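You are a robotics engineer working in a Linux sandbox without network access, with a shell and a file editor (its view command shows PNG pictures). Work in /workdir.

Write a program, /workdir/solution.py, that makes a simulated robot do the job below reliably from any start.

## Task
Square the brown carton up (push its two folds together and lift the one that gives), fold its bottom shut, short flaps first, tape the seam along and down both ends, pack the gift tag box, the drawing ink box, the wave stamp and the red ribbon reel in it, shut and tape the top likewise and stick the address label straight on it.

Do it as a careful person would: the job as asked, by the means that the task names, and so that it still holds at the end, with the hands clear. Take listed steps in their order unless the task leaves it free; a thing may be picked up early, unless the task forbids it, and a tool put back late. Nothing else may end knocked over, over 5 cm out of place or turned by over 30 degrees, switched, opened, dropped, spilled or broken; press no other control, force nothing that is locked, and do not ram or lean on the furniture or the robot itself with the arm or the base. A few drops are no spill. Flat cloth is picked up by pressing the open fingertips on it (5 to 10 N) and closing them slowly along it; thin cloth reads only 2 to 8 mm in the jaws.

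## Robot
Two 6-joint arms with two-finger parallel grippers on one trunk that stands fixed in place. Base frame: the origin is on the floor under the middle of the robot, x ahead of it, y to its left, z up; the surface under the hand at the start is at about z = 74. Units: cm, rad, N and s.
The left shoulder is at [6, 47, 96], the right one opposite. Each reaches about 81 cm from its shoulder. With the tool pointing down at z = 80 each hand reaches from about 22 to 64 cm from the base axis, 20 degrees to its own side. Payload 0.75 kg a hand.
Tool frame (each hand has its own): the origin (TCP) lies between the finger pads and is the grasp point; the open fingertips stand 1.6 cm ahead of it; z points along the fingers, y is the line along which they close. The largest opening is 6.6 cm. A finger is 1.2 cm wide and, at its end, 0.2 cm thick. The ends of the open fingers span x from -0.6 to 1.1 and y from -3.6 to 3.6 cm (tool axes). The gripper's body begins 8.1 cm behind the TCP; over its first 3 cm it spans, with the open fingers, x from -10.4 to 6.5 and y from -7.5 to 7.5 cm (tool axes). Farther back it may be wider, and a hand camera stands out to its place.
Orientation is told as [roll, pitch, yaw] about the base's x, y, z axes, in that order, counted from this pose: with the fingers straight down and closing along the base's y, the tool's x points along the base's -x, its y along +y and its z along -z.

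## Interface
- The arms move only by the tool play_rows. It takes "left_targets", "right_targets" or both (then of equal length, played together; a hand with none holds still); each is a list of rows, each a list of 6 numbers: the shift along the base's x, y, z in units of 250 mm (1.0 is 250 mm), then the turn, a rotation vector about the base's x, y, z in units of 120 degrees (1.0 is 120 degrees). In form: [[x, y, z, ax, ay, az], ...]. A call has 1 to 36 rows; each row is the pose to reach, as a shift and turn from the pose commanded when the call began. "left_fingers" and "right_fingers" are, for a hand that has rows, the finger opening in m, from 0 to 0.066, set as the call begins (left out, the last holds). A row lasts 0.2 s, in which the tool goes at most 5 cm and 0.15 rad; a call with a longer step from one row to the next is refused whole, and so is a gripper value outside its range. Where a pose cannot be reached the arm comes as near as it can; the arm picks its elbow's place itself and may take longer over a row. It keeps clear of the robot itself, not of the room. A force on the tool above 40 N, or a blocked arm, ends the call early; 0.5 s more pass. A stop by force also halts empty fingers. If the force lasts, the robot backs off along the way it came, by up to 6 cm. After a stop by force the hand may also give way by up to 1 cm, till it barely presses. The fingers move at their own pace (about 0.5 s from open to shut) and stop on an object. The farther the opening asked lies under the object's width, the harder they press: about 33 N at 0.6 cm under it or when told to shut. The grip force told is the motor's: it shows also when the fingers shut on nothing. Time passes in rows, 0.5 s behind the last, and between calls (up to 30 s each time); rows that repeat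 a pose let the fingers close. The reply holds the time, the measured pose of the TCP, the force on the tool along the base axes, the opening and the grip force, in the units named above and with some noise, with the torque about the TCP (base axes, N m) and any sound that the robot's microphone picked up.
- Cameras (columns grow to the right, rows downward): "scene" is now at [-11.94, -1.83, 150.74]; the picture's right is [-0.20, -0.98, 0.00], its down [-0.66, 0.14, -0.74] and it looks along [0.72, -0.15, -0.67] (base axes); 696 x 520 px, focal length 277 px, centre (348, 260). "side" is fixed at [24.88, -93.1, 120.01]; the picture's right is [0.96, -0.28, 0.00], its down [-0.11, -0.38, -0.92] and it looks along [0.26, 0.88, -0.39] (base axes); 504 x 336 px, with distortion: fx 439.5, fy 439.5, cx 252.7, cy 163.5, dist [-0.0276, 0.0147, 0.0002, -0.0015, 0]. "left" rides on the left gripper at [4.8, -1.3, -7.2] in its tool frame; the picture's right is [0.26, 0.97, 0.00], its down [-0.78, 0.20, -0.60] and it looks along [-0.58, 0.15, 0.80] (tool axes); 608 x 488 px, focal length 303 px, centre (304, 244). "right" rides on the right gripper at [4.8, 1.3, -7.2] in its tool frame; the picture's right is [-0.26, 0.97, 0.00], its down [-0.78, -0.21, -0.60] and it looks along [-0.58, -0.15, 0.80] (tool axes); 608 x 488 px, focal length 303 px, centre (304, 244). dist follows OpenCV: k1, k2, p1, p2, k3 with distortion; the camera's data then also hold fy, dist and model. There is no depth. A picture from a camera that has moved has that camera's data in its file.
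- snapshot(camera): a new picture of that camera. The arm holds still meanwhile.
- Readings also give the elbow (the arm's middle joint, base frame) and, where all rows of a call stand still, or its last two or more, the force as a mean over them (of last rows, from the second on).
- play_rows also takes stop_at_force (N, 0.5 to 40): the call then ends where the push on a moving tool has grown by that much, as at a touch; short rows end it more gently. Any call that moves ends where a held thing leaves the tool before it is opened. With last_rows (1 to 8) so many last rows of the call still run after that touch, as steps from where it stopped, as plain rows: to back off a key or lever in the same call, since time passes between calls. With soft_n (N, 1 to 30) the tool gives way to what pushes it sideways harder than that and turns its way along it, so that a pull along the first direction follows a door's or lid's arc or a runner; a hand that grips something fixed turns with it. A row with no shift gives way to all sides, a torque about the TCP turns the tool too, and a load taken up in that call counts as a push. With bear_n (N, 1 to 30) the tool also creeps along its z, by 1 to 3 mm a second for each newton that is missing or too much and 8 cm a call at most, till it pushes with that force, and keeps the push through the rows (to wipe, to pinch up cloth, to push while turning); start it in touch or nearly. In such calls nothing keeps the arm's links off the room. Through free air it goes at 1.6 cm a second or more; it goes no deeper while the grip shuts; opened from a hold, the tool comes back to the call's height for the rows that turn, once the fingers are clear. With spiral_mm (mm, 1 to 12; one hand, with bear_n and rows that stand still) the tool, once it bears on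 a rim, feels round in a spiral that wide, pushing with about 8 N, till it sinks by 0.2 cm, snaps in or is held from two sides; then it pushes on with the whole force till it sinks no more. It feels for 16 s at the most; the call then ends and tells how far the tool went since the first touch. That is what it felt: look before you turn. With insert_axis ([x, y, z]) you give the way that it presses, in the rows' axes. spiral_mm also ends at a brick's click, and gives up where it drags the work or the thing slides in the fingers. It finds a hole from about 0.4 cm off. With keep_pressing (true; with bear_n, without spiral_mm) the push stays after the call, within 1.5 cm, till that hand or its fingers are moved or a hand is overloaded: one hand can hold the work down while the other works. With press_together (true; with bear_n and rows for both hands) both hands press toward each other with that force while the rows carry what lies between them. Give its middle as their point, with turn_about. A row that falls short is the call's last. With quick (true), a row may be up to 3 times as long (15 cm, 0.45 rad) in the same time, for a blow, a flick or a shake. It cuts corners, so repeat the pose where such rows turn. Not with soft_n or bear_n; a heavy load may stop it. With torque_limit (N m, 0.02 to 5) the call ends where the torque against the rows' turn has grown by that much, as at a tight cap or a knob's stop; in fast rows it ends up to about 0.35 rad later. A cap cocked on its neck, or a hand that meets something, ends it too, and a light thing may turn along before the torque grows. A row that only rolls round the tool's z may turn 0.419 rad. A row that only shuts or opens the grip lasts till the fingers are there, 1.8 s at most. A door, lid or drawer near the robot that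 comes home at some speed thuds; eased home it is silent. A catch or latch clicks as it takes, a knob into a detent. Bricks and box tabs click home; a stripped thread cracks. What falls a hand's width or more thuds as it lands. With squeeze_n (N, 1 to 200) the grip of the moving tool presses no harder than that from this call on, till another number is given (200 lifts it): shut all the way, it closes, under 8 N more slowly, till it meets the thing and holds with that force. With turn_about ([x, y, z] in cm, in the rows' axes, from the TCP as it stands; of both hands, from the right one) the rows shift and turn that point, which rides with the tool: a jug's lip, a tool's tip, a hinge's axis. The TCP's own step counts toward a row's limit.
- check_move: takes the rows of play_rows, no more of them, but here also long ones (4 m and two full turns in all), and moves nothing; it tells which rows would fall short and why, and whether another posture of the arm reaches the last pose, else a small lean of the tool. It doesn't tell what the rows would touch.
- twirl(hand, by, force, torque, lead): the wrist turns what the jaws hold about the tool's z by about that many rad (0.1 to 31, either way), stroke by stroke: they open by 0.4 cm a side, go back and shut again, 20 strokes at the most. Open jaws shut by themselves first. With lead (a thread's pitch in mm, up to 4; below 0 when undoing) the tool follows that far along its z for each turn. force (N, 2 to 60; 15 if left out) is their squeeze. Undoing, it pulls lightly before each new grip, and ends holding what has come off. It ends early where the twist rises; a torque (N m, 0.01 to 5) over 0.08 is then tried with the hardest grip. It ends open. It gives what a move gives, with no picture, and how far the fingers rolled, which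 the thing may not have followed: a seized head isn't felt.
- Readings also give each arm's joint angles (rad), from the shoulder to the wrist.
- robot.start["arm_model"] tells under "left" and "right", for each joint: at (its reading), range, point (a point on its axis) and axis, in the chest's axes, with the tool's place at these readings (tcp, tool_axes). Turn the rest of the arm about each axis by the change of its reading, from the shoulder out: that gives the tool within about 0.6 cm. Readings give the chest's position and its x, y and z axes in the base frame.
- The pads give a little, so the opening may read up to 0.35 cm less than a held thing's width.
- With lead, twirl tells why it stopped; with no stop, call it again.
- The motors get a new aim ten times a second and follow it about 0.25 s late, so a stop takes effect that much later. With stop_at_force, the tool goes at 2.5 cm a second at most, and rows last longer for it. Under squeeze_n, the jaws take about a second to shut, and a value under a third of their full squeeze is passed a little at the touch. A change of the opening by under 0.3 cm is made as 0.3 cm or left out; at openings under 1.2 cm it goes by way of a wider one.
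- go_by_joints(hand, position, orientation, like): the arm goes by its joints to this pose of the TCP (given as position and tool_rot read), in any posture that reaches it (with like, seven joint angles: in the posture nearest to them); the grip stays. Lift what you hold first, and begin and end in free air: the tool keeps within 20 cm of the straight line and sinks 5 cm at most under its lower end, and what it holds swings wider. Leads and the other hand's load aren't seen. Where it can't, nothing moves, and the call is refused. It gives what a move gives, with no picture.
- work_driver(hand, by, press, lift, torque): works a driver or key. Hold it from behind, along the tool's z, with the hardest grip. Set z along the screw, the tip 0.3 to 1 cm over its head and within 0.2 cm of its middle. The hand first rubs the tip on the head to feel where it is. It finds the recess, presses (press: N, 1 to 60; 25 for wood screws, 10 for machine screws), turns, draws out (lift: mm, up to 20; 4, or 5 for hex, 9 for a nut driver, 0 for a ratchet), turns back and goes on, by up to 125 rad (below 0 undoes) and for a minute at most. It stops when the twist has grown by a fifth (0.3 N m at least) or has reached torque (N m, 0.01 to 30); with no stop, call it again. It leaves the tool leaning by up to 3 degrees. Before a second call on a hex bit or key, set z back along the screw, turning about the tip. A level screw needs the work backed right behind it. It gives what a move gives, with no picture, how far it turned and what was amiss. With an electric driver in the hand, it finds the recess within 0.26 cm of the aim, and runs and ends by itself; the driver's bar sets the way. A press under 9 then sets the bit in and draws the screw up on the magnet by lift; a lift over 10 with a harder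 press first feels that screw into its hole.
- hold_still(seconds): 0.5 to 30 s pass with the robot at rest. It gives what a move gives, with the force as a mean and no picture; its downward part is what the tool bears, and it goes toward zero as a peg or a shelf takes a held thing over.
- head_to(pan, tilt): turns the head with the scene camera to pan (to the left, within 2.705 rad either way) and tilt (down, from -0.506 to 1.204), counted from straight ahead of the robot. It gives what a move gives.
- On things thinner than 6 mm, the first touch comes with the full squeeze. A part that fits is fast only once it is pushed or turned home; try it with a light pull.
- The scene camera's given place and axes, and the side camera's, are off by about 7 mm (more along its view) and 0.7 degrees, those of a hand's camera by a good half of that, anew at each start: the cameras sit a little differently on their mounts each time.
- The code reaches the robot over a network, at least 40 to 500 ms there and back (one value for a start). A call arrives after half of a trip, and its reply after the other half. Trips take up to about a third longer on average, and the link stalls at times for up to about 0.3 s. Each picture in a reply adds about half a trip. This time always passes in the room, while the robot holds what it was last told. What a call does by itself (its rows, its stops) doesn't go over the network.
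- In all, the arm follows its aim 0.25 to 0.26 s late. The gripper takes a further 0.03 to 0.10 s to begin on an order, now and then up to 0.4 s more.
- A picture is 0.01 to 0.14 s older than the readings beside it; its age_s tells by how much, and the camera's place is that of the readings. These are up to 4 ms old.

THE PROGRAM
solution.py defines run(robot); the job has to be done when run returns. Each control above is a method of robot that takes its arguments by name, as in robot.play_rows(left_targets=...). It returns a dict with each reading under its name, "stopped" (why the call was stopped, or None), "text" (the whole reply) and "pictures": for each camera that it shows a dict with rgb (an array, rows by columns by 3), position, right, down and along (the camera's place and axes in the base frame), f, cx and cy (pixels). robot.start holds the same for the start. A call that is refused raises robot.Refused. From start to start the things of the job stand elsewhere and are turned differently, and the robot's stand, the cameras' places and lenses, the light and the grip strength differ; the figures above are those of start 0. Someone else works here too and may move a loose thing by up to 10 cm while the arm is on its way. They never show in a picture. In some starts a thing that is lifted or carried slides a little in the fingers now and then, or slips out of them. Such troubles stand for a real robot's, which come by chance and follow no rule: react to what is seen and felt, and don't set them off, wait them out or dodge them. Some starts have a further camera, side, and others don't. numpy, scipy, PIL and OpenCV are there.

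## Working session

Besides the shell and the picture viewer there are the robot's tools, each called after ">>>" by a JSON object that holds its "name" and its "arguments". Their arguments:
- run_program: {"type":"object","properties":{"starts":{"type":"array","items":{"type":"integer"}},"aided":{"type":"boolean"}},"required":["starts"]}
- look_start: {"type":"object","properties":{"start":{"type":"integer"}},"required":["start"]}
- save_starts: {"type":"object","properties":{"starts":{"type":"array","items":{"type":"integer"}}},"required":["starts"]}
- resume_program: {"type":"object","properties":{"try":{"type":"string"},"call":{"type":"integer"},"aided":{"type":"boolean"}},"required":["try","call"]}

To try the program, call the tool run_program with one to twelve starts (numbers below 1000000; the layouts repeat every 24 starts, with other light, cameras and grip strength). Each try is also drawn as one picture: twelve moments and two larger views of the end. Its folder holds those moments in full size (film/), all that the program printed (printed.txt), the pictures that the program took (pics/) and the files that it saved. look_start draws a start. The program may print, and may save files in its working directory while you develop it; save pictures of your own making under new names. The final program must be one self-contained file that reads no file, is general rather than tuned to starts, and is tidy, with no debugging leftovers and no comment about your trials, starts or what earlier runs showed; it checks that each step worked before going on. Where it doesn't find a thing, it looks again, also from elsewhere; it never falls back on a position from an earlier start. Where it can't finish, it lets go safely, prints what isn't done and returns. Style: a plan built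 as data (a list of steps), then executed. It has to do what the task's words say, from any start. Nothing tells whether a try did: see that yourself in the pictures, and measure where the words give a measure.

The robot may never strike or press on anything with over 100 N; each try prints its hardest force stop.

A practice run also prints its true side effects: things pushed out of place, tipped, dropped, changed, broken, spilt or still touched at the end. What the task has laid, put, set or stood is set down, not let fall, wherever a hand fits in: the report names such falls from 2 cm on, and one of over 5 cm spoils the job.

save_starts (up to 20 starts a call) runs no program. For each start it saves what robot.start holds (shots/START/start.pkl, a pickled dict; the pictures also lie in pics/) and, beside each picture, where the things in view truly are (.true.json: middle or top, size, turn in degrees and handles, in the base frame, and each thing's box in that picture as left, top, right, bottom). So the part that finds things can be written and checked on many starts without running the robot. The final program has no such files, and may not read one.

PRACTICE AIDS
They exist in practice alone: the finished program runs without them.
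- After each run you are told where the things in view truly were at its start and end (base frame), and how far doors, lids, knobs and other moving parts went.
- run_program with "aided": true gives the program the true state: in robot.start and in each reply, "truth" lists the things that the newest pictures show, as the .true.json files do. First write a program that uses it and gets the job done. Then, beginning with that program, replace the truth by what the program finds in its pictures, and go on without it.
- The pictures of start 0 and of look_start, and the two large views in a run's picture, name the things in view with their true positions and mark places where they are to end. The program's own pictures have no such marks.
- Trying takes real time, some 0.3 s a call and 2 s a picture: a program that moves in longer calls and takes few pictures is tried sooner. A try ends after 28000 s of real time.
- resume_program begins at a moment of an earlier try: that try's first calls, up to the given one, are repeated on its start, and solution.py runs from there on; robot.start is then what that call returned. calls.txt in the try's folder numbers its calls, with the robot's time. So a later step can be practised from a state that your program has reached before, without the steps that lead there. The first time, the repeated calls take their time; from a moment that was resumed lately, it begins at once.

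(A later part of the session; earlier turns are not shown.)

>>> {"name": "run_program", "arguments": {"starts": [0,1,2,3,4,5,8,10,14,19], "aided": true}}

```text
start 0: the program ran to its end; ended at 51 s after 32 calls; force stops 0; side effects: none; picture: runs/080_start0/film.png
truly, at the start (base frame, cm): gift tag box middle [37.2, 4.9, 75.5], turned -83.0 degrees; brown carton inside top [41.5, -15.5, 81.3], turned -102.0 degrees; drawing ink box middle [35.5, 14.3, 76.7], turned -104.0 degrees; wave stamp middle [50.5, 0.3, 75.3], turned -180.0 degrees; red ribbon reel middle [46.3, 13.1, 75.2], turned 11.0 degrees; address label middle [63.5, 6.5, 81.5], turned -89.0 degrees; brown carton back bottom flap middle [34.5, -28.3, 75.1], turned to 0.0 degrees (shut 90.0, open 0.0); brown carton right bottom flap middle [34.3, -31.3, 74.4], turned to -0.0 degrees (shut 90.0, open 0.0); brown carton back wall middle [43.0, -30.1, 75.1], turned to 178.0 degrees (shut 90.0, open 0.0); brown carton front bottom flap middle [37.4, -14.6, 74.2], turned to 0.0 degrees (shut 90.0, open 0.0); brown carton left bottom flap middle [38.4, -11.8, 74.8], turned to 0.0 degrees (shut 90.0, open 0.0); brown carton right wall middle [42.3, -33.0, 74.4], turned to 2.0 degrees (shut 90.0, open 0.0); brown carton left wall middle [46.4, -13.4, 74.8], turned to 2.0 degrees (shut 90.0, open 0.0); brown carton back top flap middle [51.4, -31.8, 75.1], turned to 0.0 degrees (shut 90.0, open 0.0); brown carton right top flap middle [50.4, -34.7, 74.4], turned to -0.0 degrees (shut 90.0, open 0.0); brown carton front top flap middle [54.3, -18.2, 74.2], turned to 0.0 degrees (shut 90.0, open 0.0)
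truly, at the end (base frame, cm): gift tag box middle [37.2, 4.9, 75.5], turned -83.0 degrees; brown carton inside top [41.5, -15.5, 81.3], turned -102.0 degrees; drawing ink box middle [35.5, 14.3, 76.7], turned -104.0 degrees; wave stamp middle [50.5, 0.3, 75.3], turned -180.0 degrees; red ribbon reel middle [46.3, 13.1, 75.2], turned 11.0 degrees; address label middle [63.5, 6.5, 81.5], turned -89.0 degrees; brown carton right bottom flap middle [34.3, -31.3, 74.4], turned to -0.0 degrees (shut 90.0, open 0.0); brown carton right wall middle [42.3, -33.0, 74.4], turned to 2.0 degrees (shut 90.0, open 0.0); blue tape gun middle [56.1, -51.3, 76.9], turned -2.0 degrees; brown carton back bottom flap middle [34.5, -28.3, 75.1], turned to 0.0 degrees (shut 90.0, open 0.0); brown carton back wall middle [43.0, -30.1, 75.1], turned to 178.0 degrees (shut 90.0, open 0.0); brown carton right top flap middle [50.4, -34.7, 74.4], turned to -0.0 degrees (shut 90.0, open 0.0); brown carton back top flap middle [51.4, -31.8, 75.1], turned to 0.0 degrees (shut 90.0, open 0.0)
truly, parts that move: brown carton back bottom flap turns from 90 (shut) to 0 (open) degrees: 0 at the start, 0 to 0 on the way, 0 at the end; brown carton right bottom flap turns from 90 (shut) to 0 (open) degrees: -0 at the start, -0 to -0 on the way, -0 at the end; brown carton back wall turns from 90 (shut) to 0 (open) degrees: 178 at the start, 178 to 178 on the way, 178 at the end; brown carton front bottom flap turns from 90 (shut) to 0 (open) degrees: 0 at the start, 0 to 0 on the way, 0 at the end; brown carton left bottom flap turns from 90 (shut) to 0 (open) degrees: 0 at the start, 0 to 0 on the way, 0 at the end; brown carton right wall turns from 90 (shut) to 0 (open) degrees: 2 at the start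, 2 to 2 on the way, 2 at the end; brown carton left wall turns from 90 (shut) to 0 (open) degrees: 2 at the start, 2 to 2 on the way, 2 at the end; brown carton back top flap turns from 90 (shut) to 0 (open) degrees: 0 at the start, 0 to 0 on the way, 0 at the end
Trouble in "move the tape gun aside": the right arm cannot follow its path at [ 51. -53.  87.]
Trouble in "move the tape gun aside": the right arm cannot follow its path at [ 51. -53.  87.]
Trouble in "move the tape gun aside": the right arm cannot follow its path at [ 51. -53.  87.]
Trouble in "move the tape gun aside": the right arm cannot follow its path at [ 51. -53.  87.]
Not done: move the tape gun aside; move the near goods aside; lay the flat carton out; move the other goods aside; square the carton up; stand it on its top flaps; turn its ends to the hands; fold the short bottom flaps; turn its sides to the hands; fold the long bottom flaps; tape the bottom; lay the tape gun aside; check the bottom tape; slide the carton between the hands; turn it over; spread its long flaps; pack the gift tag box; pack the drawing ink box; pack the wave stamp; pack the red ribbon reel; turn its ends to the hands again; fold the short top flaps; turn its sides to the hands again; fold the long top flaps; tape the top; put the tape gun back; check the top tape; slide the carton away from the label feeder; take the address label; lay the label on the top; press the label down; check the label with the hands clear
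pictures 5 last step: move the tape gun aside 32

start 1: the program ran to its end; ended at 342 s after 249 calls; force stops 0; side effects: none; picture: runs/080_start1/film.png
truly, at the start (base frame, cm): brown carton middle [50.2, -20.8, 74.2], turned -111.0 degrees; gift tag box middle [40.3, 7.9, 75.5], turned -90.0 degrees; brown carton inside top [46.1, -19.2, 81.3], turned -111.0 degrees; drawing ink box middle [45.8, -5.0, 76.7], turned -5.0 degrees; wave stamp middle [62.5, -5.3, 75.3], turned -18.0 degrees; red ribbon reel middle [49.1, 6.2, 75.2], turned 113.0 degrees; address label middle [62.4, 7.8, 81.5], turned -85.0 degrees; brown carton back bottom flap middle [37.1, -30.7, 75.1], turned to 0.0 degrees (shut 90.0, open 0.0); brown carton front bottom flap middle [42.2, -17.7, 74.2], turned to 0.0 degrees (shut 90.0, open 0.0); brown carton right bottom flap middle [36.3, -33.6, 74.4], turned to -0.0 degrees (shut 90.0, open 0.0); brown carton left bottom flap middle [43.7, -15.0, 74.8], turned to 0.0 degrees (shut 90.0, open 0.0); brown carton back wall middle [45.1, -33.8, 75.1], turned to 178.0 degrees (shut 90.0, open 0.0); brown carton left wall middle [51.3, -18.0, 74.8], turned to 2.0 degrees (shut 90.0, open 0.0); brown carton back top flap middle [53.1, -37.0, 75.1], turned to 0.0 degrees (shut 90.0, open 0.0); brown carton front top flap middle [58.3, -24.0, 74.2], turned to 0.0 degrees (shut 90.0, open 0.0); brown carton left top flap middle [59.0, -21.0, 74.8], turned to 0.0 degrees (shut 90.0, open 0.0)
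truly, at the end (base frame, cm): brown carton middle [43.0, -15.3, 74.2], turned -74.0 degrees; gift tag box middle [47.3, -89.2, 75.5], turned 134.0 degrees; brown carton inside top [38.7, -16.5, 81.3], turned -74.0 degrees; drawing ink box middle [35.1, -89.5, 76.7], turned -146.0 degrees; wave stamp middle [61.6, -8.5, 76.0], turned -15.0 degrees; red ribbon reel middle [34.6, -78.2, 75.2], turned 41.0 degrees; address label middle [62.4, 7.8, 81.5], turned -85.0 degrees; blue tape gun middle [49.1, -61.8, 76.9], turned -2.0 degrees; brown carton right bottom flap middle [39.8, -33.9, 74.4], turned to 0.3 degrees (shut 90.0, open 0.0); brown carton back bottom flap middle [38.6, -31.1, 75.1], turned to 0.0 degrees (shut 90.0, open 0.0); brown carton right wall middle [47.7, -31.6, 74.4], turned to 2.0 degrees (shut 90.0, open 0.0); brown carton back wall middle [46.9, -28.7, 75.1], turned to 178.0 degrees (shut 90.0, open 0.0); brown carton back top flap middle [55.2, -26.3, 75.1], turned to 0.0 degrees (shut 90.0, open 0.0); brown carton front bottom flap middle [34.7, -17.7, 74.2], turned to 0.2 degrees (shut 90.0, open 0.0)
truly, parts that move: brown carton back bottom flap turns from 90 (shut) to 0 (open) degrees: 0 at the start, 0 to 0 on the way, 0 at the end; brown carton front bottom flap turns from 90 (shut) to 0 (open) degrees: 0 at the start, 0 to 0.2 on the way, 0.2 at the end; brown carton right bottom flap turns from 90 (shut) to 0 (open) degrees: -0 at the start, -0 to 0.3 on the way, 0.3 at the end; brown carton left bottom flap turns from 90 (shut) to 0 (open) degrees: 0 at the start, 0 to 0 on the way, 0 at the end; brown carton back wall turns from 90 (shut) to 0 (open) degrees: 178 at the start, 178 to 178 on the way, 178 at the end; brown carton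 left wall turns from 90 (shut) to 0 (open) degrees: 2 at the start, 2 to 2 on the way, 2 at the end; brown carton back top flap turns from 90 (shut) to 0 (open) degrees: 0 at the start, 0 to 0 on the way, 0 at the end; brown carton front top flap turns from 90 (shut) to 0 (open) degrees: 0 at the start, 0 to 0.1 on the way, 0.1 at the end
Trouble in "move the other goods aside": the wave stamp is not to be seen
Trouble in "move the other goods aside": the wave stamp is not to be seen
Trouble in "move the other goods aside": no hand can get at the wave stamp
Trouble in "move the other goods aside": no hand can get at the wave stamp
Not done: move the other goods aside; square the carton up; stand it on its top flaps; turn its ends to the hands; fold the short bottom flaps; turn its sides to the hands; fold the long bottom flaps; tape the bottom; lay the tape gun aside; check the bottom tape; slide the carton between the hands; turn it over; spread its long flaps; pack the gift tag box; pack the drawing ink box; pack the wave stamp; pack the red ribbon reel; turn its ends to the hands again; fold the short top flaps; turn its sides to the hands again; fold the long top flaps; tape the top; put the tape gun back; check the top tape; slide the carton away from the label feeder; take the address label; lay the label on the top; press the label down; check the label with the hands clear
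pictures 63 last step: move the other goods aside 249

start 2: the program crashed; ended at 300 s after 205 calls; force stops 0; side effects: none; picture: runs/080_start2/film.png
truly, at the start (base frame, cm): brown carton middle [42.1, -20.0, 74.2], turned -64.0 degrees; gift tag box middle [40.9, -1.5, 75.5], turned 42.0 degrees; brown carton inside top [38.1, -22.0, 81.3], turned -64.0 degrees; drawing ink box middle [36.1, 8.6, 76.7], turned -2.0 degrees; wave stamp middle [63.5, -19.9, 75.3], turned -174.0 degrees; red ribbon reel middle [47.4, 8.0, 75.2], turned -93.0 degrees; address label middle [58.8, 2.6, 81.5], turned -83.0 degrees; brown carton left bottom flap middle [33.4, -20.9, 74.8], turned to 0.0 degrees (shut 90.0, open 0.0); brown carton front bottom flap middle [34.3, -23.8, 74.2], turned to 0.0 degrees (shut 90.0, open 0.0); brown carton left wall middle [40.8, -17.3, 74.8], turned to 2.0 degrees (shut 90.0, open 0.0); brown carton back bottom flap middle [40.5, -36.4, 75.1], turned to 0.0 degrees (shut 90.0, open 0.0); brown carton back wall middle [48.3, -32.6, 75.1], turned to 178.0 degrees (shut 90.0, open 0.0); brown carton right bottom flap middle [42.2, -38.9, 74.4], turned to -0.0 degrees (shut 90.0, open 0.0); brown carton left top flap middle [48.2, -13.7, 74.8], turned to 0.0 degrees (shut 90.0, open 0.0); brown carton front top flap middle [49.9, -16.2, 74.2], turned to 0.0 degrees (shut 90.0, open 0.0); brown carton back top flap middle [56.0, -28.8, 75.1], turned to 0.0 degrees (shut 90.0, open 0.0)
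truly, at the end (base frame, cm): brown carton middle [38.6, -11.8, 74.2], turned -66.0 degrees; gift tag box middle [36.3, -89.8, 75.5], turned -55.0 degrees; brown carton inside top [34.5, -13.6, 81.3], turned -66.0 degrees; drawing ink box middle [48.4, -88.8, 76.7], turned -136.0 degrees; wave stamp middle [36.1, -77.9, 75.3], turned 170.0 degrees; red ribbon reel middle [56.8, -78.0, 75.2], turned -134.0 degrees; address label middle [58.8, 2.6, 81.5], turned -83.0 degrees; brown carton right bottom flap middle [36.4, -27.4, 80.4], turned to 0.1 degrees (shut 90.0, open 0.0); brown carton back bottom flap middle [33.3, -21.3, 86.9], turned to 0.0 degrees (shut 90.0, open 0.0); blue tape gun middle [50.9, -61.4, 76.9], turned 2.0 degrees; brown carton right wall middle [44.0, -24.1, 80.5], turned to 61.9 degrees (shut 90.0, open 0.0); brown carton back wall middle [41.2, -17.8, 86.9], turned to 118.1 degrees (shut 90.0, open 0.0); brown carton left top flap middle [43.4, -2.2, 80.6], turned to 0.0 degrees (shut 90.0, open 0.0); brown carton left wall middle [35.8, -5.5, 80.6], turned to 61.9 degrees (shut 90.0, open 0.0); brown carton left bottom flap middle [28.3, -8.8, 80.6], turned to 0.0 degrees (shut 90.0, open 0.0); brown carton right top flap middle [51.5, -20.8, 80.4], turned to -0.0 degrees (shut 90.0, open 0.0)
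truly, parts that move: brown carton left bottom flap turns from 90 (shut) to 0 (open) degrees: 0 at the start, 0 to 0 on the way, 0 at the end; brown carton front bottom flap turns from 90 (shut) to 0 (open) degrees: 0 at the start, 0 to 0.2 on the way, 0.2 at the end; brown carton left wall turns from 90 (shut) to 0 (open) degrees: 2 at the start, 2 to 135 on the way, 61.9 at the end; brown carton back bottom flap turns from 90 (shut) to 0 (open) degrees: 0 at the start, 0 to 0 on the way, 0 at the end; brown carton back wall turns from 90 (shut) to 0 (open) degrees: 178 at the start, 45 to 178 on the way, 118.1 at the end; brown carton right bottom flap turns from 90 (shut) to 0 (open) degrees: -0 at the start, -0 to 0.1 on the way, 0.1 at the end; brown carton left top flap turns from 90 (shut) to 0 (open) degrees: 0 at the start, 0 to 0 on the way, 0 at the end; brown carton front top flap turns from 90 (shut) to 0 (open) degrees: 0 at the start, 0 to 0 on the way, 0 at the end
Trouble in "stand it on its top flaps": the carton is not to be seen
Traceback (most recent call last):
  File "solution.py", line 2349, in run
    execute(job, [(p[0], wrapped(i, p[0], p[1]), *p[2:]) for i, p in enumerate(PLAN)][first:last])
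    ~~~~~~~^^^^^^^^^^^^^^^^^^^^^^^^^^^^^^^^^^^^^^^^^^^^^^^^^^^^^^^^^^^^^^^^^^^^^^^^^^^^^^^^^^^^^^^
  File "solution.py", line 2224, in execute
    if attempt(job, *step):
       ~~~~~~~^^^^^^^^^^^^
  File "solution.py", line 2214, in attempt
    act(job, *arguments)
    ~~~^^^^^^^^^^^^^^^^^
  File "solution.py", line 2342, in go
    try: act(job, *a)
         ~~~^^^^^^^^^
  File "solution.py", line 1583, in stand_up
    heading = tube[2] + 90
              ~~~~^^^
TypeError: 'NoneType' object is not subscriptable

start 3: the program ran to its end; ended at 488 s after 367 calls; force stops 3, the hardest at 46 N; side effects: none; picture: runs/080_start3/film.png
truly, at the start (base frame, cm): brown carton middle [44.0, -13.2, 74.2], turned -66.0 degrees; gift tag box middle [34.9, 10.6, 75.5], turned -77.0 degrees; brown carton inside top [39.9, -15.0, 81.3], turned -66.0 degrees; drawing ink box middle [36.0, 21.9, 76.7], turned 27.0 degrees; wave stamp middle [53.1, 9.3, 75.3], turned -143.0 degrees; red ribbon reel middle [55.3, 19.8, 75.2], turned -104.0 degrees; address label middle [64.1, 14.3, 81.5], turned -85.0 degrees; brown carton left bottom flap middle [35.2, -13.8, 74.8], turned to 0.0 degrees (shut 90.0, open 0.0); brown carton left wall middle [42.8, -10.5, 74.8], turned to 2.0 degrees (shut 90.0, open 0.0); brown carton front bottom flap middle [36.1, -16.7, 74.2], turned to 0.0 degrees (shut 90.0, open 0.0); brown carton left top flap middle [50.3, -7.1, 74.8], turned to 0.0 degrees (shut 90.0, open 0.0); brown carton front top flap middle [51.9, -9.7, 74.2], turned to 0.0 degrees (shut 90.0, open 0.0); brown carton back bottom flap middle [41.7, -29.5, 75.1], turned to 0.0 degrees (shut 90.0, open 0.0); brown carton back wall middle [49.6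, -26.0, 75.1], turned to 178.0 degrees (shut 90.0, open 0.0); brown carton back top flap middle [57.5, -22.6, 75.1], turned to 0.0 degrees (shut 90.0, open 0.0); blue tape gun middle [54.5, -46.7, 76.9], turned 22.0 degrees
truly, at the end (base frame, cm): brown carton middle [35.2, -7.2, 86.1], turned -32.0 degrees; gift tag box middle [37.5, -88.9, 75.5], turned 128.0 degrees; brown carton inside top [39.0, -1.1, 90.6], turned -32.0 degrees; drawing ink box middle [38.1, -77.8, 76.7], turned -132.0 degrees; wave stamp middle [49.5, -76.7, 75.3], turned -33.0 degrees; red ribbon reel middle [49.4, -88.2, 75.2], turned 137.0 degrees; address label middle [64.1, 14.3, 81.5], turned -85.0 degrees; brown carton left bottom flap middle [32.5, 2.5, 94.4], turned to 1.5 degrees (shut 90.0, open 0.0); brown carton left wall middle [32.5, 2.6, 86.1], turned to 67.6 degrees (shut 90.0, open 0.0); brown carton back bottom flap middle [46.8, 1.2, 94.8], turned to 1.4 degrees (shut 90.0, open 0.0); blue tape gun middle [51.3, -60.7, 76.9], turned 4.0 degrees; brown carton back wall middle [46.8, 1.2, 86.1], turned to 112.4 degrees (shut 90.0, open 0.0); brown carton left top flap middle [32.5, 2.6, 77.9], turned to -0.0 degrees (shut 90.0, open 0.0); brown carton front bottom flap middle [35.2, -7.2, 94.8], turned to -1.1 degrees (shut 90.0, open 0.0); brown carton back top flap middle [46.8, 1.2, 77.5], turned to 1.6 degrees (shut 90.0, open 0.0); brown carton right bottom flap middle [49.5, -8.4, 94.4], turned to 0.7 degrees (shut 90.0, open 0.0)
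truly, parts that move: brown carton left bottom flap turns from 90 (shut) to 0 (open) degrees: 0 at the start, -0.6 to 5.3 on the way, 1.5 at the end; brown carton left wall turns from 90 (shut) to 0 (open) degrees: 2 at the start, 2 to 135 on the way, 67.6 at the end; brown carton front bottom flap turns from 90 (shut) to 0 (open) degrees: 0 at the start, -1.1 to 0.8 on the way, -1.1 at the end; brown carton left top flap turns from 90 (shut) to 0 (open) degrees: 0 at the start, 0 to 0 on the way, -0 at the end; brown carton front top flap turns from 90 (shut) to 0 (open) degrees: 0 at the start, -2.1 to 1.2 on the way, -1.4 at the end; brown carton back bottom flap turns from 90 (shut) to 0 (open) degrees: 0 at the start, -0.4 to 3.5 on the way, 1.4 at the end; brown carton back wall turns from 90 (shut) to 0 (open) degrees: 178 at the start, 45 to 178 on the way, 112.4 at the end; brown carton back top flap turns from 90 (shut) to 0 (open) degrees: 0 at the start, 0 to 1.7 on the way, 1.6 at the end
Trouble in "fold the short bottom flaps": the carton is not to be seen
Trouble in "fold the short bottom flaps": stopped in row 2 (left hand): the force on the tool passed its limit at 46 N (the readings are from after the stop); the commanded pose is now the measured one
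Trouble in "fold the short bottom flaps": stopped in row 1 (left hand): the force on the tool passed its limit at 43 N (the readings are from after the stop); the commanded pose is now the measured one
Trouble in "fold the short bottom flaps": stopped in row 2 (left hand): the force on the tool passed its limit at 41 N (the readings are from after the stop); the commanded pose is now the measured one
Not done: fold the short bottom flaps; turn its sides to the hands; fold the long bottom flaps; tape the bottom; lay the tape gun aside; check the bottom tape; slide the carton between the hands; turn it over; spread its long flaps; pack the gift tag box; pack the drawing ink box; pack the wave stamp; pack the red ribbon reel; turn its ends to the hands again; fold the short top flaps; turn its sides to the hands again; fold the long top flaps; tape the top; put the tape gun back; check the top tape; slide the carton away from the label feeder; take the address label; lay the label on the top; press the label down; check the label with the hands clear
pictures 45 last step: fold the short bottom flaps 367

start 4: the program crashed; ended at 518 s after 354 calls; force stops 0; side effects: none; picture: runs/080_start4/film.png
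truly, at the start (base frame, cm): gift tag box middle [40.0, 2.3, 75.5], turned 150.0 degrees; brown carton inside top [51.1, -16.5, 81.3], turned -88.0 degrees; drawing ink box middle [37.2, 14.1, 76.7], turned 36.0 degrees; wave stamp middle [53.4, 4.0, 75.3], turned 48.0 degrees; red ribbon reel middle [50.7, 15.7, 75.2], turned -139.0 degrees; address label middle [64.0, 9.8, 81.5], turned -87.0 degrees; brown carton left bottom flap middle [47.2, -13.6, 74.8], turned to 0.0 degrees (shut 90.0, open 0.0); brown carton front bottom flap middle [47.0, -16.7, 74.2], turned to 0.0 degrees (shut 90.0, open 0.0); brown carton back bottom flap middle [47.5, -30.6, 75.1], turned to 0.0 degrees (shut 90.0, open 0.0); brown carton left wall middle [55.5, -13.3, 74.8], turned to 2.0 degrees (shut 90.0, open 0.0); brown carton right bottom flap middle [48.0, -33.6, 74.4], turned to -0.0 degrees (shut 90.0, open 0.0); brown carton back wall middle [56.1, -30.3, 75.1], turned to 178.0 degrees (shut 90.0, open 0.0); brown carton left top flap middle [63.7, -13.0, 74.8], turned to 0.0 degrees (shut 90.0, open 0.0); brown carton front top flap middle [64.2, -16.0, 74.2], turned to 0.0 degrees (shut 90.0, open 0.0); label feeder middle [66.6, 9.9, 77.7], turned -87.0 degrees; brown carton back top flap middle [64.7, -30.0, 75.1], turned to 0.0 degrees (shut 90.0, open 0.0)
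truly, at the end (base frame, cm): brown carton middle [35.5, -10.1, 74.2], turned -54.0 degrees; gift tag box middle [50.0, -76.6, 75.5], turned -35.0 degrees; brown carton inside top [31.9, -12.8, 81.3], turned -54.0 degrees; drawing ink box middle [50.2, -87.7, 76.7], turned -77.0 degrees; wave stamp middle [39.0, -89.5, 75.3], turned -87.0 degrees; red ribbon reel middle [36.5, -77.5, 75.2], turned 153.0 degrees; address label middle [64.0, 9.8, 81.5], turned -87.0 degrees; blue tape gun middle [50.2, -60.8, 76.9], turned -1.0 degrees; brown carton right bottom flap middle [36.7, -25.7, 80.5], turned to 0.1 degrees (shut 90.0, open 0.0); brown carton back bottom flap middle [32.2, -20.3, 87.1], turned to 0.0 degrees (shut 90.0, open 0.0); brown carton left top flap middle [37.9, 0.4, 80.7], turned to 0.0 degrees (shut 90.0, open 0.0); brown carton left wall middle [31.3, -4.4, 80.7], turned to 63.4 degrees (shut 90.0, open 0.0); brown carton back wall middle [39.2, -15.2, 87.1], turned to 116.6 degrees (shut 90.0, open 0.0); brown carton back top flap middle [46.1, -10.0, 87.0], turned to 1.0 degrees (shut 90.0, open 0.0); brown carton left bottom flap middle [24.7, -9.3, 80.7], turned to 0.0 degrees (shut 90.0, open 0.0)
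truly, parts that move: brown carton left bottom flap turns from 90 (shut) to 0 (open) degrees: 0 at the start, 0 to 0 on the way, 0 at the end; brown carton front bottom flap turns from 90 (shut) to 0 (open) degrees: 0 at the start, 0 to 0.7 on the way, 0.7 at the end; brown carton back bottom flap turns from 90 (shut) to 0 (open) degrees: 0 at the start, 0 to 0 on the way, 0 at the end; brown carton left wall turns from 90 (shut) to 0 (open) degrees: 2 at the start, 2 to 135 on the way, 63.4 at the end; brown carton right bottom flap turns from 90 (shut) to 0 (open) degrees: -0 at the start, -0 to 0.1 on the way, 0.1 at the end; brown carton back wall turns from 90 (shut) to 0 (open) degrees: 178 at the start, 45 to 178 on the way, 116.6 at the end; brown carton left top flap turns from 90 (shut) to 0 (open) degrees: 0 at the start, 0 to 0 on the way, 0 at the end; brown carton front top flap turns from 90 (shut) to 0 (open) degrees: 0 at the start, 0 to 1 on the way, 1 at the end
Trouble in "move the other goods aside": the gift tag box is not rightly in the fingers (0.0 cm)
Trouble in "square the carton up": the fold has not lifted
Trouble in "square the carton up": it found no way there; nothing moved
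Trouble in "stand it on its top flaps": the carton is not to be seen
Traceback (most recent call last):
  File "solution.py", line 2349, in run
    execute(job, [(p[0], wrapped(i, p[0], p[1]), *p[2:]) for i, p in enumerate(PLAN)][first:last])
    ~~~~~~~^^^^^^^^^^^^^^^^^^^^^^^^^^^^^^^^^^^^^^^^^^^^^^^^^^^^^^^^^^^^^^^^^^^^^^^^^^^^^^^^^^^^^^^
  File "solution.py", line 2224, in execute
    if attempt(job, *step):
       ~~~~~~~^^^^^^^^^^^^
  File "solution.py", line 2214, in attempt
    act(job, *arguments)
    ~~~^^^^^^^^^^^^^^^^^
  File "solution.py", line 2342, in go
    try: act(job, *a)
         ~~~^^^^^^^^^
  File "solution.py", line 1583, in stand_up
    heading = tube[2] + 90
              ~~~~^^^
TypeError: 'NoneType' object is not subscriptable

start 5: the program ran to its end; ended at 58 s after 61 calls; force stops 0; side effects: none; picture: runs/080_start5/film.png
truly, at the start (base frame, cm): gift tag box middle [40.3, 1.5, 75.5], turned 177.0 degrees; brown carton inside top [48.5, -14.0, 81.3], turned -90.0 degrees; drawing ink box middle [41.3, 17.5, 76.7], turned 27.0 degrees; wave stamp middle [52.2, 1.8, 75.3], turned -128.0 degrees; red ribbon reel middle [53.4, 12.2, 75.2], turned 11.0 degrees; address label middle [65.5, 9.0, 81.5], turned -90.0 degrees; brown carton back bottom flap middle [44.4, -28.0, 75.1], turned to 0.0 degrees (shut 90.0, open 0.0); brown carton front bottom flap middle [44.4, -14.0, 74.2], turned to 0.0 degrees (shut 90.0, open 0.0); brown carton left bottom flap middle [44.8, -11.0, 74.8], turned to 0.0 degrees (shut 90.0, open 0.0); brown carton back wall middle [53.0, -28.0, 75.1], turned to 178.0 degrees (shut 90.0, open 0.0); brown carton left wall middle [53.0, -11.0, 74.8], turned to 2.0 degrees (shut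 90.0, open 0.0); brown carton back top flap middle [61.6, -28.0, 75.1], turned to 0.0 degrees (shut 90.0, open 0.0); brown carton front top flap middle [61.6, -14.0, 74.2], turned to 0.0 degrees (shut 90.0, open 0.0); brown carton left top flap middle [61.2, -11.0, 74.8], turned to 0.0 degrees (shut 90.0, open 0.0); blue tape gun middle [56.4, -49.3, 76.9], turned 5.0 degrees
truly, at the end (base frame, cm): gift tag box middle [40.3, 1.5, 75.5], turned 177.0 degrees; brown carton inside top [48.5, -14.0, 81.3], turned -90.0 degrees; drawing ink box middle [41.3, 17.5, 76.7], turned 27.0 degrees; wave stamp middle [52.2, 1.8, 75.3], turned -128.0 degrees; red ribbon reel middle [53.4, 12.2, 75.2], turned 11.0 degrees; address label middle [65.5, 9.0, 81.5], turned -90.0 degrees; blue tape gun middle [56.4, -49.3, 76.9], turned 5.0 degrees; brown carton right bottom flap middle [44.8, -31.0, 74.4], turned to -0.0 degrees (shut 90.0, open 0.0); brown carton back bottom flap middle [44.4, -28.0, 75.1], turned to 0.0 degrees (shut 90.0, open 0.0); brown carton right wall middle [53.0, -31.0, 74.4], turned to 2.0 degrees (shut 90.0, open 0.0); brown carton back wall middle [53.0, -28.0, 75.1], turned to 178.0 degrees (shut 90.0, open 0.0)
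truly, parts that move: brown carton back bottom flap turns from 90 (shut) to 0 (open) degrees: 0 at the start, 0 to 0 on the way, 0 at the end; brown carton front bottom flap turns from 90 (shut) to 0 (open) degrees: 0 at the start, 0 to 0 on the way, 0 at the end; brown carton left bottom flap turns from 90 (shut) to 0 (open) degrees: 0 at the start, 0 to 0 on the way, 0 at the end; brown carton back wall turns from 90 (shut) to 0 (open) degrees: 178 at the start, 178 to 178 on the way, 178 at the end; brown carton left wall turns from 90 (shut) to 0 (open) degrees: 2 at the start, 2 to 2 on the way, 2 at the end; brown carton back top flap turns from 90 (shut) to 0 (open) degrees: 0 at the start, 0 to 0 on the way, 0 at the end; brown carton front top flap turns from 90 (shut) to 0 (open) degrees: 0 at the start, 0 to 0 on the way, 0 at the end; brown carton left top flap turns from 90 (shut) to 0 (open) degrees: 0 at the start, 0 to 0 on the way, 0 at the end
Trouble in "sight the cameras": the scene camera does not show the fingers
Trouble in "sight the cameras": the scene camera does not show the fingers
Trouble in "sight the cameras": the scene camera does not show the fingers
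Trouble in "sight the cameras": the scene camera does not show the fingers
Not done: sight the cameras; find the things; move the tape gun aside; move the near goods aside; lay the flat carton out; move the other goods aside; square the carton up; stand it on its top flaps; turn its ends to the hands; fold the short bottom flaps; turn its sides to the hands; fold the long bottom flaps; tape the bottom; lay the tape gun aside; check the bottom tape; slide the carton between the hands; turn it over; spread its long flaps; pack the gift tag box; pack the drawing ink box; pack the wave stamp; pack the red ribbon reel; turn its ends to the hands again; fold the short top flaps; turn its sides to the hands again; fold the long top flaps; tape the top; put the tape gun back; check the top tape; slide the carton away from the label feeder; take the address label; lay the label on the top; press the label down; check the label with the hands clear
pictures 12 last step: sight the cameras 61

start 8: the program ran to its end; ended at 29 s after 24 calls; force stops 0; side effects: none; picture: runs/080_start8/film.png
truly, at the start (base frame, cm): brown carton middle [44.3, -17.6, 74.2], turned -93.0 degrees; gift tag box middle [36.8, 7.1, 75.5], turned -90.0 degrees; brown carton inside top [39.9, -17.3, 81.3], turned -93.0 degrees; drawing ink box middle [41.1, 17.4, 76.7], turned -172.0 degrees; wave stamp middle [48.8, -1.2, 75.3], turned 28.0 degrees; red ribbon reel middle [50.9, 6.7, 75.2], turned -94.0 degrees; address label middle [60.3, 13.6, 81.5], turned -90.0 degrees; brown carton left bottom flap middle [36.3, -14.1, 74.8], turned to 0.0 degrees (shut 90.0, open 0.0); brown carton front bottom flap middle [35.7, -17.1, 74.2], turned to 0.0 degrees (shut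 90.0, open 0.0); brown carton left wall middle [44.5, -14.6, 74.8], turned to 2.0 degrees (shut 90.0, open 0.0); brown carton back bottom flap middle [35.0, -31.1, 75.1], turned to 0.0 degrees (shut 90.0, open 0.0); brown carton back wall middle [43.6, -31.6, 75.1], turned to 178.0 degrees (shut 90.0, open 0.0); brown carton right bottom flap middle [35.2, -34.1, 74.4], turned to -0.0 degrees (shut 90.0, open 0.0); brown carton left top flap middle [52.7, -15.0, 74.8], turned to 0.0 degrees (shut 90.0, open 0.0); brown carton right wall middle [43.4, -34.6, 74.4], turned to 2.0 degrees (shut 90.0, open 0.0); brown carton front top flap middle [52.9, -18.0, 74.2], turned to 0.0 degrees (shut 90.0, open 0.0)
truly, at the end (base frame, cm): gift tag box middle [36.8, 7.1, 75.5], turned -90.0 degrees; brown carton inside top [39.9, -17.3, 81.3], turned -93.0 degrees; drawing ink box middle [41.1, 17.4, 76.7], turned -172.0 degrees; wave stamp middle [48.8, -1.2, 75.3], turned 28.0 degrees; red ribbon reel middle [50.9, 6.7, 75.2], turned -94.0 degrees; address label middle [60.3, 13.6, 81.5], turned -90.0 degrees; blue tape gun middle [51.3, -52.1, 76.9], turned -7.0 degrees; brown carton right bottom flap middle [35.2, -34.1, 74.4], turned to -0.0 degrees (shut 90.0, open 0.0); brown carton right wall middle [43.4, -34.6, 74.4], turned to 2.0 degrees (shut 90.0, open 0.0); brown carton back bottom flap middle [35.0, -31.1, 75.1], turned to 0.0 degrees (shut 90.0, open 0.0); brown carton back wall middle [43.6, -31.6, 75.1], turned to 178.0 degrees (shut 90.0, open 0.0); brown carton right top flap middle [51.6, -35.0, 74.4], turned to -0.0 degrees (shut 90.0, open 0.0); brown carton back top flap middle [52.2, -32.0, 75.1], turned to 0.0 degrees (shut 90.0, open 0.0);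 label feeder middle [62.9, 13.6, 77.7], turned -90.0 degrees
truly, parts that move: brown carton left bottom flap turns from 90 (shut) to 0 (open) degrees: 0 at the start, 0 to 0 on the way, 0 at the end; brown carton front bottom flap turns from 90 (shut) to 0 (open) degrees: 0 at the start, 0 to 0 on the way, 0 at the end; brown carton left wall turns from 90 (shut) to 0 (open) degrees: 2 at the start, 2 to 2 on the way, 2 at the end; brown carton back bottom flap turns from 90 (shut) to 0 (open) degrees: 0 at the start, 0 to 0 on the way, 0 at the end; brown carton back wall turns from 90 (shut) to 0 (open) degrees: 178 at the start, 178 to 178 on the way, 178 at the end; brown carton right bottom flap turns from 90 (shut) to 0 (open) degrees: -0 at the start, -0 to -0 on the way, -0 at the end; brown carton left top flap turns from 90 (shut) to 0 (open) degrees: 0 at the start, 0 to 0 on the way, 0 at the end; brown carton right wall turns from 90 (shut) to 0 (open) degrees: 2 at the start, 2 to 2 on the way, 2 at the end
Trouble in "move the tape gun aside": the right hand cannot reach [ 48. -53.  84.]
Trouble in "move the tape gun aside": the right hand cannot reach [ 48. -53.  84.]
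Trouble in "move the tape gun aside": the right hand cannot reach [ 48. -53.  84.]
Trouble in "move the tape gun aside": the right hand cannot reach [ 48. -53.  84.]
Not done: move the tape gun aside; move the near goods aside; lay the flat carton out; move the other goods aside; square the carton up; stand it on its top flaps; turn its ends to the hands; fold the short bottom flaps; turn its sides to the hands; fold the long bottom flaps; tape the bottom; lay the tape gun aside; check the bottom tape; slide the carton between the hands; turn it over; spread its long flaps; pack the gift tag box; pack the drawing ink box; pack the wave stamp; pack the red ribbon reel; turn its ends to the hands again; fold the short top flaps; turn its sides to the hands again; fold the long top flaps; tape the top; put the tape gun back; check the top tape; slide the carton away from the label feeder; take the address label; lay the label on the top; press the label down; check the label with the hands clear
pictures 5 last step: move the tape gun aside 24

start 10: the program ran to its end; ended at 543 s after 347 calls; force stops 0; side effects: none; picture: runs/080_start10/film.png
truly, at the start (base frame, cm): brown carton middle [45.2, -12.2, 74.2], turned -98.0 degrees; gift tag box middle [35.0, 7.8, 75.5], turned 63.0 degrees; brown carton inside top [40.8, -11.6, 81.3], turned -98.0 degrees; drawing ink box middle [44.0, 5.8, 76.7], turned 105.0 degrees; wave stamp middle [52.2, 9.1, 75.3], turned -107.0 degrees; red ribbon reel middle [44.5, 16.5, 75.2], turned 88.0 degrees; address label middle [62.5, 11.3, 81.5], turned -108.0 degrees; brown carton front bottom flap middle [36.6, -11.0, 74.2], turned to 0.0 degrees (shut 90.0, open 0.0); brown carton back bottom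 flap middle [34.7, -24.9, 75.1], turned to 0.0 degrees (shut 90.0, open 0.0); brown carton left bottom flap middle [37.4, -8.1, 74.8], turned to 0.0 degrees (shut 90.0, open 0.0); brown carton right bottom flap middle [34.7, -27.9, 74.4], turned to -0.0 degrees (shut 90.0, open 0.0); brown carton left wall middle [45.6, -9.2, 74.8], turned to 2.0 degrees (shut 90.0, open 0.0); brown carton back wall middle [43.2, -26.1, 75.1], turned to 178.0 degrees (shut 90.0, open 0.0); brown carton left top flap middle [53.8, -10.4, 74.8], turned to 0.0 degrees (shut 90.0, open 0.0); brown carton front top flap middle [53.7, -13.4, 74.2], turned to 0.0 degrees (shut 90.0, open 0.0); brown carton back top flap middle [51.8, -27.3, 75.1], turned to 0.0 degrees (shut 90.0, open 0.0)
truly, at the end (base frame, cm): brown carton middle [41.8, -9.0, 74.2], turned -82.0 degrees; gift tag box middle [37.1, -88.7, 75.5], turned -53.0 degrees; brown carton inside top [37.4, -9.7, 81.3], turned -82.0 degrees; drawing ink box middle [49.3, -88.5, 76.7], turned 47.0 degrees; wave stamp middle [58.4, -77.0, 75.3], turned -174.0 degrees; red ribbon reel middle [37.0, -76.9, 75.2], turned -17.0 degrees; address label middle [62.5, 11.3, 81.5], turned -108.0 degrees; blue tape gun middle [51.4, -60.4, 76.9], turned 4.0 degrees; brown carton left bottom flap middle [32.1, -0.2, 81.4], turned to 0.0 degrees (shut 90.0, open 0.0); brown carton left wall middle [40.3, 1.0, 81.4], turned to 89.9 degrees (shut 90.0, open 0.0); brown carton left top flap middle [48.5, 2.2, 81.4], turned to 0.0 degrees (shut 90.0, open 0.0); brown carton right bottom flap middle [35.1, -20.3, 81.3], turned to 0.1 degrees (shut 90.0, open 0.0); brown carton back bottom flap middle [33.2, -10.3, 88.5], turned to 0.0 degrees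 (shut 90.0, open 0.0); brown carton back wall middle [41.8, -9.0, 88.5], turned to 90.1 degrees (shut 90.0, open 0.0); brown carton back top flap middle [50.3, -7.8, 88.5], turned to 0.0 degrees (shut 90.0, open 0.0); brown carton right top flap middle [51.4, -17.9, 81.3], turned to -0.0 degrees (shut 90.0, open 0.0)
truly, parts that move: brown carton front bottom flap turns from 90 (shut) to 0 (open) degrees: 0 at the start, 0 to 0.2 on the way, 0.2 at the end; brown carton back bottom flap turns from 90 (shut) to 0 (open) degrees: 0 at the start, 0 to 0 on the way, 0 at the end; brown carton left bottom flap turns from 90 (shut) to 0 (open) degrees: 0 at the start, 0 to 0 on the way, 0 at the end; brown carton right bottom flap turns from 90 (shut) to 0 (open) degrees: -0 at the start, -0 to 0.2 on the way, 0.1 at the end; brown carton left wall turns from 90 (shut) to 0 (open) degrees: 2 at the start, 2 to 135 on the way, 89.9 at the end; brown carton back wall turns from 90 (shut) to 0 (open) degrees: 178 at the start, 45 to 178 on the way, 90.1 at the end; brown carton left top flap turns from 90 (shut) to 0 (open) degrees: 0 at the start, 0 to 0 on the way, 0 at the end; brown carton front top flap turns from 90 (shut) to 0 (open) degrees: 0 at the start, 0 to 0.3 on the way, 0.3 at the end
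Trouble in "turn its ends to the hands": the flap is not in the fingers
Trouble in "turn its ends to the hands": the flap is not in the fingers
Trouble in "turn its ends to the hands": the flap is not in the fingers
Trouble in "turn its ends to the hands": the flap is not in the fingers
Not done: turn its ends to the hands; fold the short bottom flaps; turn its sides to the hands; fold the long bottom flaps; tape the bottom; lay the tape gun aside; check the bottom tape; slide the carton between the hands; turn it over; spread its long flaps; pack the gift tag box; pack the drawing ink box; pack the wave stamp; pack the red ribbon reel; turn its ends to the hands again; fold the short top flaps; turn its sides to the hands again; fold the long top flaps; tape the top; put the tape gun back; check the top tape; slide the carton away from the label feeder; take the address label; lay the label on the top; press the label down; check the label with the hands clear
pictures 51 last step: turn its ends to the hands 347

start 14: the program ran to its end; ended at 451 s after 249 calls; force stops 0; side effects: none; picture: runs/080_start14/film.png
truly, at the start (base frame, cm): gift tag box middle [42.3, -2.1, 75.5], turned 14.0 degrees; brown carton inside top [47.7, -20.8, 81.3], turned -113.0 degrees; drawing ink box middle [43.5, 6.9, 76.7], turned -70.0 degrees; wave stamp middle [52.9, -3.4, 75.3], turned -51.0 degrees; red ribbon reel middle [55.6, 9.9, 75.2], turned -4.0 degrees; address label middle [65.1, 8.4, 81.5], turned -102.0 degrees; brown carton back bottom flap middle [38.5, -32.1, 75.1], turned to 0.0 degrees (shut 90.0, open 0.0); brown carton back wall middle [46.5, -35.4, 75.1], turned to 178.0 degrees (shut 90.0, open 0.0); brown carton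 right bottom flap middle [37.7, -35.0, 74.4], turned to -0.0 degrees (shut 90.0, open 0.0); brown carton right wall middle [45.3, -38.2, 74.4], turned to 2.0 degrees (shut 90.0, open 0.0); brown carton front bottom flap middle [43.8, -19.2, 74.2], turned to 0.0 degrees (shut 90.0, open 0.0); brown carton back top flap middle [54.4, -38.7, 75.1], turned to 0.0 degrees (shut 90.0, open 0.0); brown carton left bottom flap middle [45.4, -16.6, 74.8], turned to 0.0 degrees (shut 90.0, open 0.0); brown carton right top flap middle [52.9, -41.4, 74.4], turned to -0.0 degrees (shut 90.0, open 0.0); brown carton left wall middle [53.0, -19.7, 74.8], turned to 2.0 degrees (shut 90.0, open 0.0); brown carton front top flap middle [59.8, -25.8, 74.2], turned to 0.0 degrees (shut 90.0, open 0.0)
truly, at the end (base frame, cm): brown carton middle [41.8, -10.9, 74.2], turned -73.0 degrees; gift tag box middle [43.0, -90.2, 75.5], turned -44.0 degrees; brown carton inside top [37.5, -12.2, 81.3], turned -73.0 degrees; drawing ink box middle [54.6, -88.8, 76.7], turned -123.0 degrees; wave stamp middle [54.7, -76.9, 75.3], turned 155.0 degrees; red ribbon reel middle [42.3, -77.8, 75.2], turned -119.0 degrees; address label middle [65.1, 8.4, 81.5], turned -102.0 degrees; brown carton right bottom flap middle [38.8, -29.5, 74.4], turned to 0.3 degrees (shut 90.0, open 0.0); blue tape gun middle [56.2, -61.0, 76.9], turned 4.0 degrees; brown carton back bottom flap middle [37.6, -26.8, 75.1], turned to 0.0 degrees (shut 90.0, open 0.0); brown carton right wall middle [46.7, -27.2, 74.4], turned to 2.0 degrees (shut 90.0, open 0.0); brown carton back wall middle [45.8, -24.3, 75.1], turned to 178.0 degrees (shut 90.0, open 0.0)
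truly, parts that move: brown carton back bottom flap turns from 90 (shut) to 0 (open) degrees: 0 at the start, 0 to 0 on the way, 0 at the end; brown carton back wall turns from 90 (shut) to 0 (open) degrees: 178 at the start, 178 to 178 on the way, 178 at the end; brown carton right bottom flap turns from 90 (shut) to 0 (open) degrees: -0 at the start, -0 to 0.3 on the way, 0.3 at the end; brown carton right wall turns from 90 (shut) to 0 (open) degrees: 2 at the start, 2 to 2 on the way, 2 at the end; brown carton front bottom flap turns from 90 (shut) to 0 (open) degrees: 0 at the start, 0 to 0.1 on the way, 0.1 at the end; brown carton back top flap turns from 90 (shut) to 0 (open) degrees: 0 at the start, 0 to 0 on the way, 0 at the end; brown carton left bottom flap turns from 90 (shut) to 0 (open) degrees: 0 at the start, 0 to 0 on the way, 0 at the end; brown carton right top flap turns from 90 (shut) to 0 (open) degrees: -0 at the start, -0 to -0 on the way, -0 at the end
Trouble in "square the carton up": the carton is not to be seen
Trouble in "square the carton up": right hand out of reach, approached as far as the arm can
Trouble in "square the carton up": the carton is not to be seen
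Trouble in "square the carton up": the carton is not to be seen
Not done: square the carton up; stand it on its top flaps; turn its ends to the hands; fold the short bottom flaps; turn its sides to the hands; fold the long bottom flaps; tape the bottom; lay the tape gun aside; check the bottom tape; slide the carton between the hands; turn it over; spread its long flaps; pack the gift tag box; pack the drawing ink box; pack the wave stamp; pack the red ribbon reel; turn its ends to the hands again; fold the short top flaps; turn its sides to the hands again; fold the long top flaps; tape the top; put the tape gun back; check the top tape; slide the carton away from the label feeder; take the address label; lay the label on the top; press the label down; check the label with the hands clear
pictures 29 last step: square the carton up 249

start 19: the program ran to its end; ended at 58 s after 61 calls; force stops 0; side effects: none; picture: runs/080_start19/film.png
truly, at the start (base frame, cm): brown carton middle [48.1, -10.2, 74.2], turned -90.0 degrees; gift tag box middle [40.4, 6.3, 75.5], turned -38.0 degrees; brown carton inside top [43.7, -10.2, 81.3], turned -90.0 degrees; drawing ink box middle [42.8, 21.5, 76.7], turned 21.0 degrees; wave stamp middle [56.0, 10.3, 75.3], turned 41.0 degrees; red ribbon reel middle [55.8, 19.6, 75.2], turned -54.0 degrees; address label middle [66.8, 16.0, 81.5], turned -77.0 degrees; brown carton left bottom flap middle [39.9, -7.2, 74.8], turned to 0.0 degrees (shut 90.0, open 0.0); brown carton front bottom flap middle [39.5, -10.2, 74.2], turned to 0.0 degrees (shut 90.0, open 0.0); brown carton back bottom flap middle [39.5, -24.2, 75.1], turned to 0.0 degrees (shut 90.0, open 0.0); brown carton left wall middle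 [48.1, -7.2, 74.8], turned to 2.0 degrees (shut 90.0, open 0.0); brown carton right bottom flap middle [39.9, -27.2, 74.4], turned to -0.0 degrees (shut 90.0, open 0.0); brown carton back wall middle [48.2, -24.2, 75.1], turned to 178.0 degrees (shut 90.0, open 0.0); brown carton right wall middle [48.2, -27.2, 74.4], turned to 2.0 degrees (shut 90.0, open 0.0); brown carton left top flap middle [56.3, -7.1, 74.8], turned to 0.0 degrees (shut 90.0, open 0.0); brown carton front top flap middle [56.7, -10.1, 74.2], turned to 0.0 degrees (shut 90.0, open 0.0)
truly, at the end (base frame, cm): brown carton middle [48.1, -10.2, 74.2], turned -90.0 degrees; gift tag box middle [40.4, 6.3, 75.5], turned -38.0 degrees; brown carton inside top [43.7, -10.2, 81.3], turned -90.0 degrees; drawing ink box middle [42.8, 21.5, 76.7], turned 21.0 degrees; wave stamp middle [56.0, 10.3, 75.3], turned 41.0 degrees; red ribbon reel middle [55.8, 19.6, 75.2], turned -54.0 degrees; address label middle [66.8, 16.0, 81.5], turned -77.0 degrees; brown carton right bottom flap middle [39.9, -27.2, 74.4], turned to -0.0 degrees (shut 90.0, open 0.0); blue tape gun middle [58.9, -45.3, 76.9], turned 17.0 degrees; brown carton back bottom flap middle [39.5, -24.2, 75.1], turned to 0.0 degrees (shut 90.0, open 0.0); brown carton right wall middle [48.2, -27.2, 74.4], turned to 2.0 degrees (shut 90.0, open 0.0); brown carton back wall middle [48.2, -24.2, 75.1], turned to 178.0 degrees (shut 90.0, open 0.0); brown carton right top flap middle [56.4, -27.2, 74.4], turned to -0.0 degrees (shut 90.0, open 0.0)
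truly, parts that move: brown carton left bottom flap turns from 90 (shut) to 0 (open) degrees: 0 at the start, 0 to 0 on the way, 0 at the end; brown carton front bottom flap turns from 90 (shut) to 0 (open) degrees: 0 at the start, 0 to 0 on the way, 0 at the end; brown carton back bottom flap turns from 90 (shut) to 0 (open) degrees: 0 at the start, 0 to 0 on the way, 0 at the end; brown carton left wall turns from 90 (shut) to 0 (open) degrees: 2 at the start, 2 to 2 on the way, 2 at the end; brown carton right bottom flap turns from 90 (shut) to 0 (open) degrees: -0 at the start, -0 to -0 on the way, -0 at the end; brown carton back wall turns from 90 (shut) to 0 (open) degrees: 178 at the start, 178 to 178 on the way, 178 at the end; brown carton right wall turns from 90 (shut) to 0 (open) degrees: 2 at the start, 2 to 2 on the way, 2 at the end; brown carton left top flap turns from 90 (shut) to 0 (open) degrees: 0 at the start, 0 to 0 on the way, 0 at the end
Trouble in "sight the cameras": the scene camera does not show the fingers
Trouble in "sight the cameras": the scene camera does not show the fingers
Trouble in "sight the cameras": the scene camera does not show the fingers
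Trouble in "sight the cameras": the scene camera does not show the fingers
Not done: sight the cameras; find the things; move the tape gun aside; move the near goods aside; lay the flat carton out; move the other goods aside; square the carton up; stand it on its top flaps; turn its ends to the hands; fold the short bottom flaps; turn its sides to the hands; fold the long bottom flaps; tape the bottom; lay the tape gun aside; check the bottom tape; slide the carton between the hands; turn it over; spread its long flaps; pack the gift tag box; pack the drawing ink box; pack the wave stamp; pack the red ribbon reel; turn its ends to the hands again; fold the short top flaps; turn its sides to the hands again; fold the long top flaps; tape the top; put the tape gun back; check the top tape; slide the carton away from the label feeder; take the address label; lay the label on the top; press the label down; check the label with the hands clear
pictures 12 last step: sight the cameras 61
```

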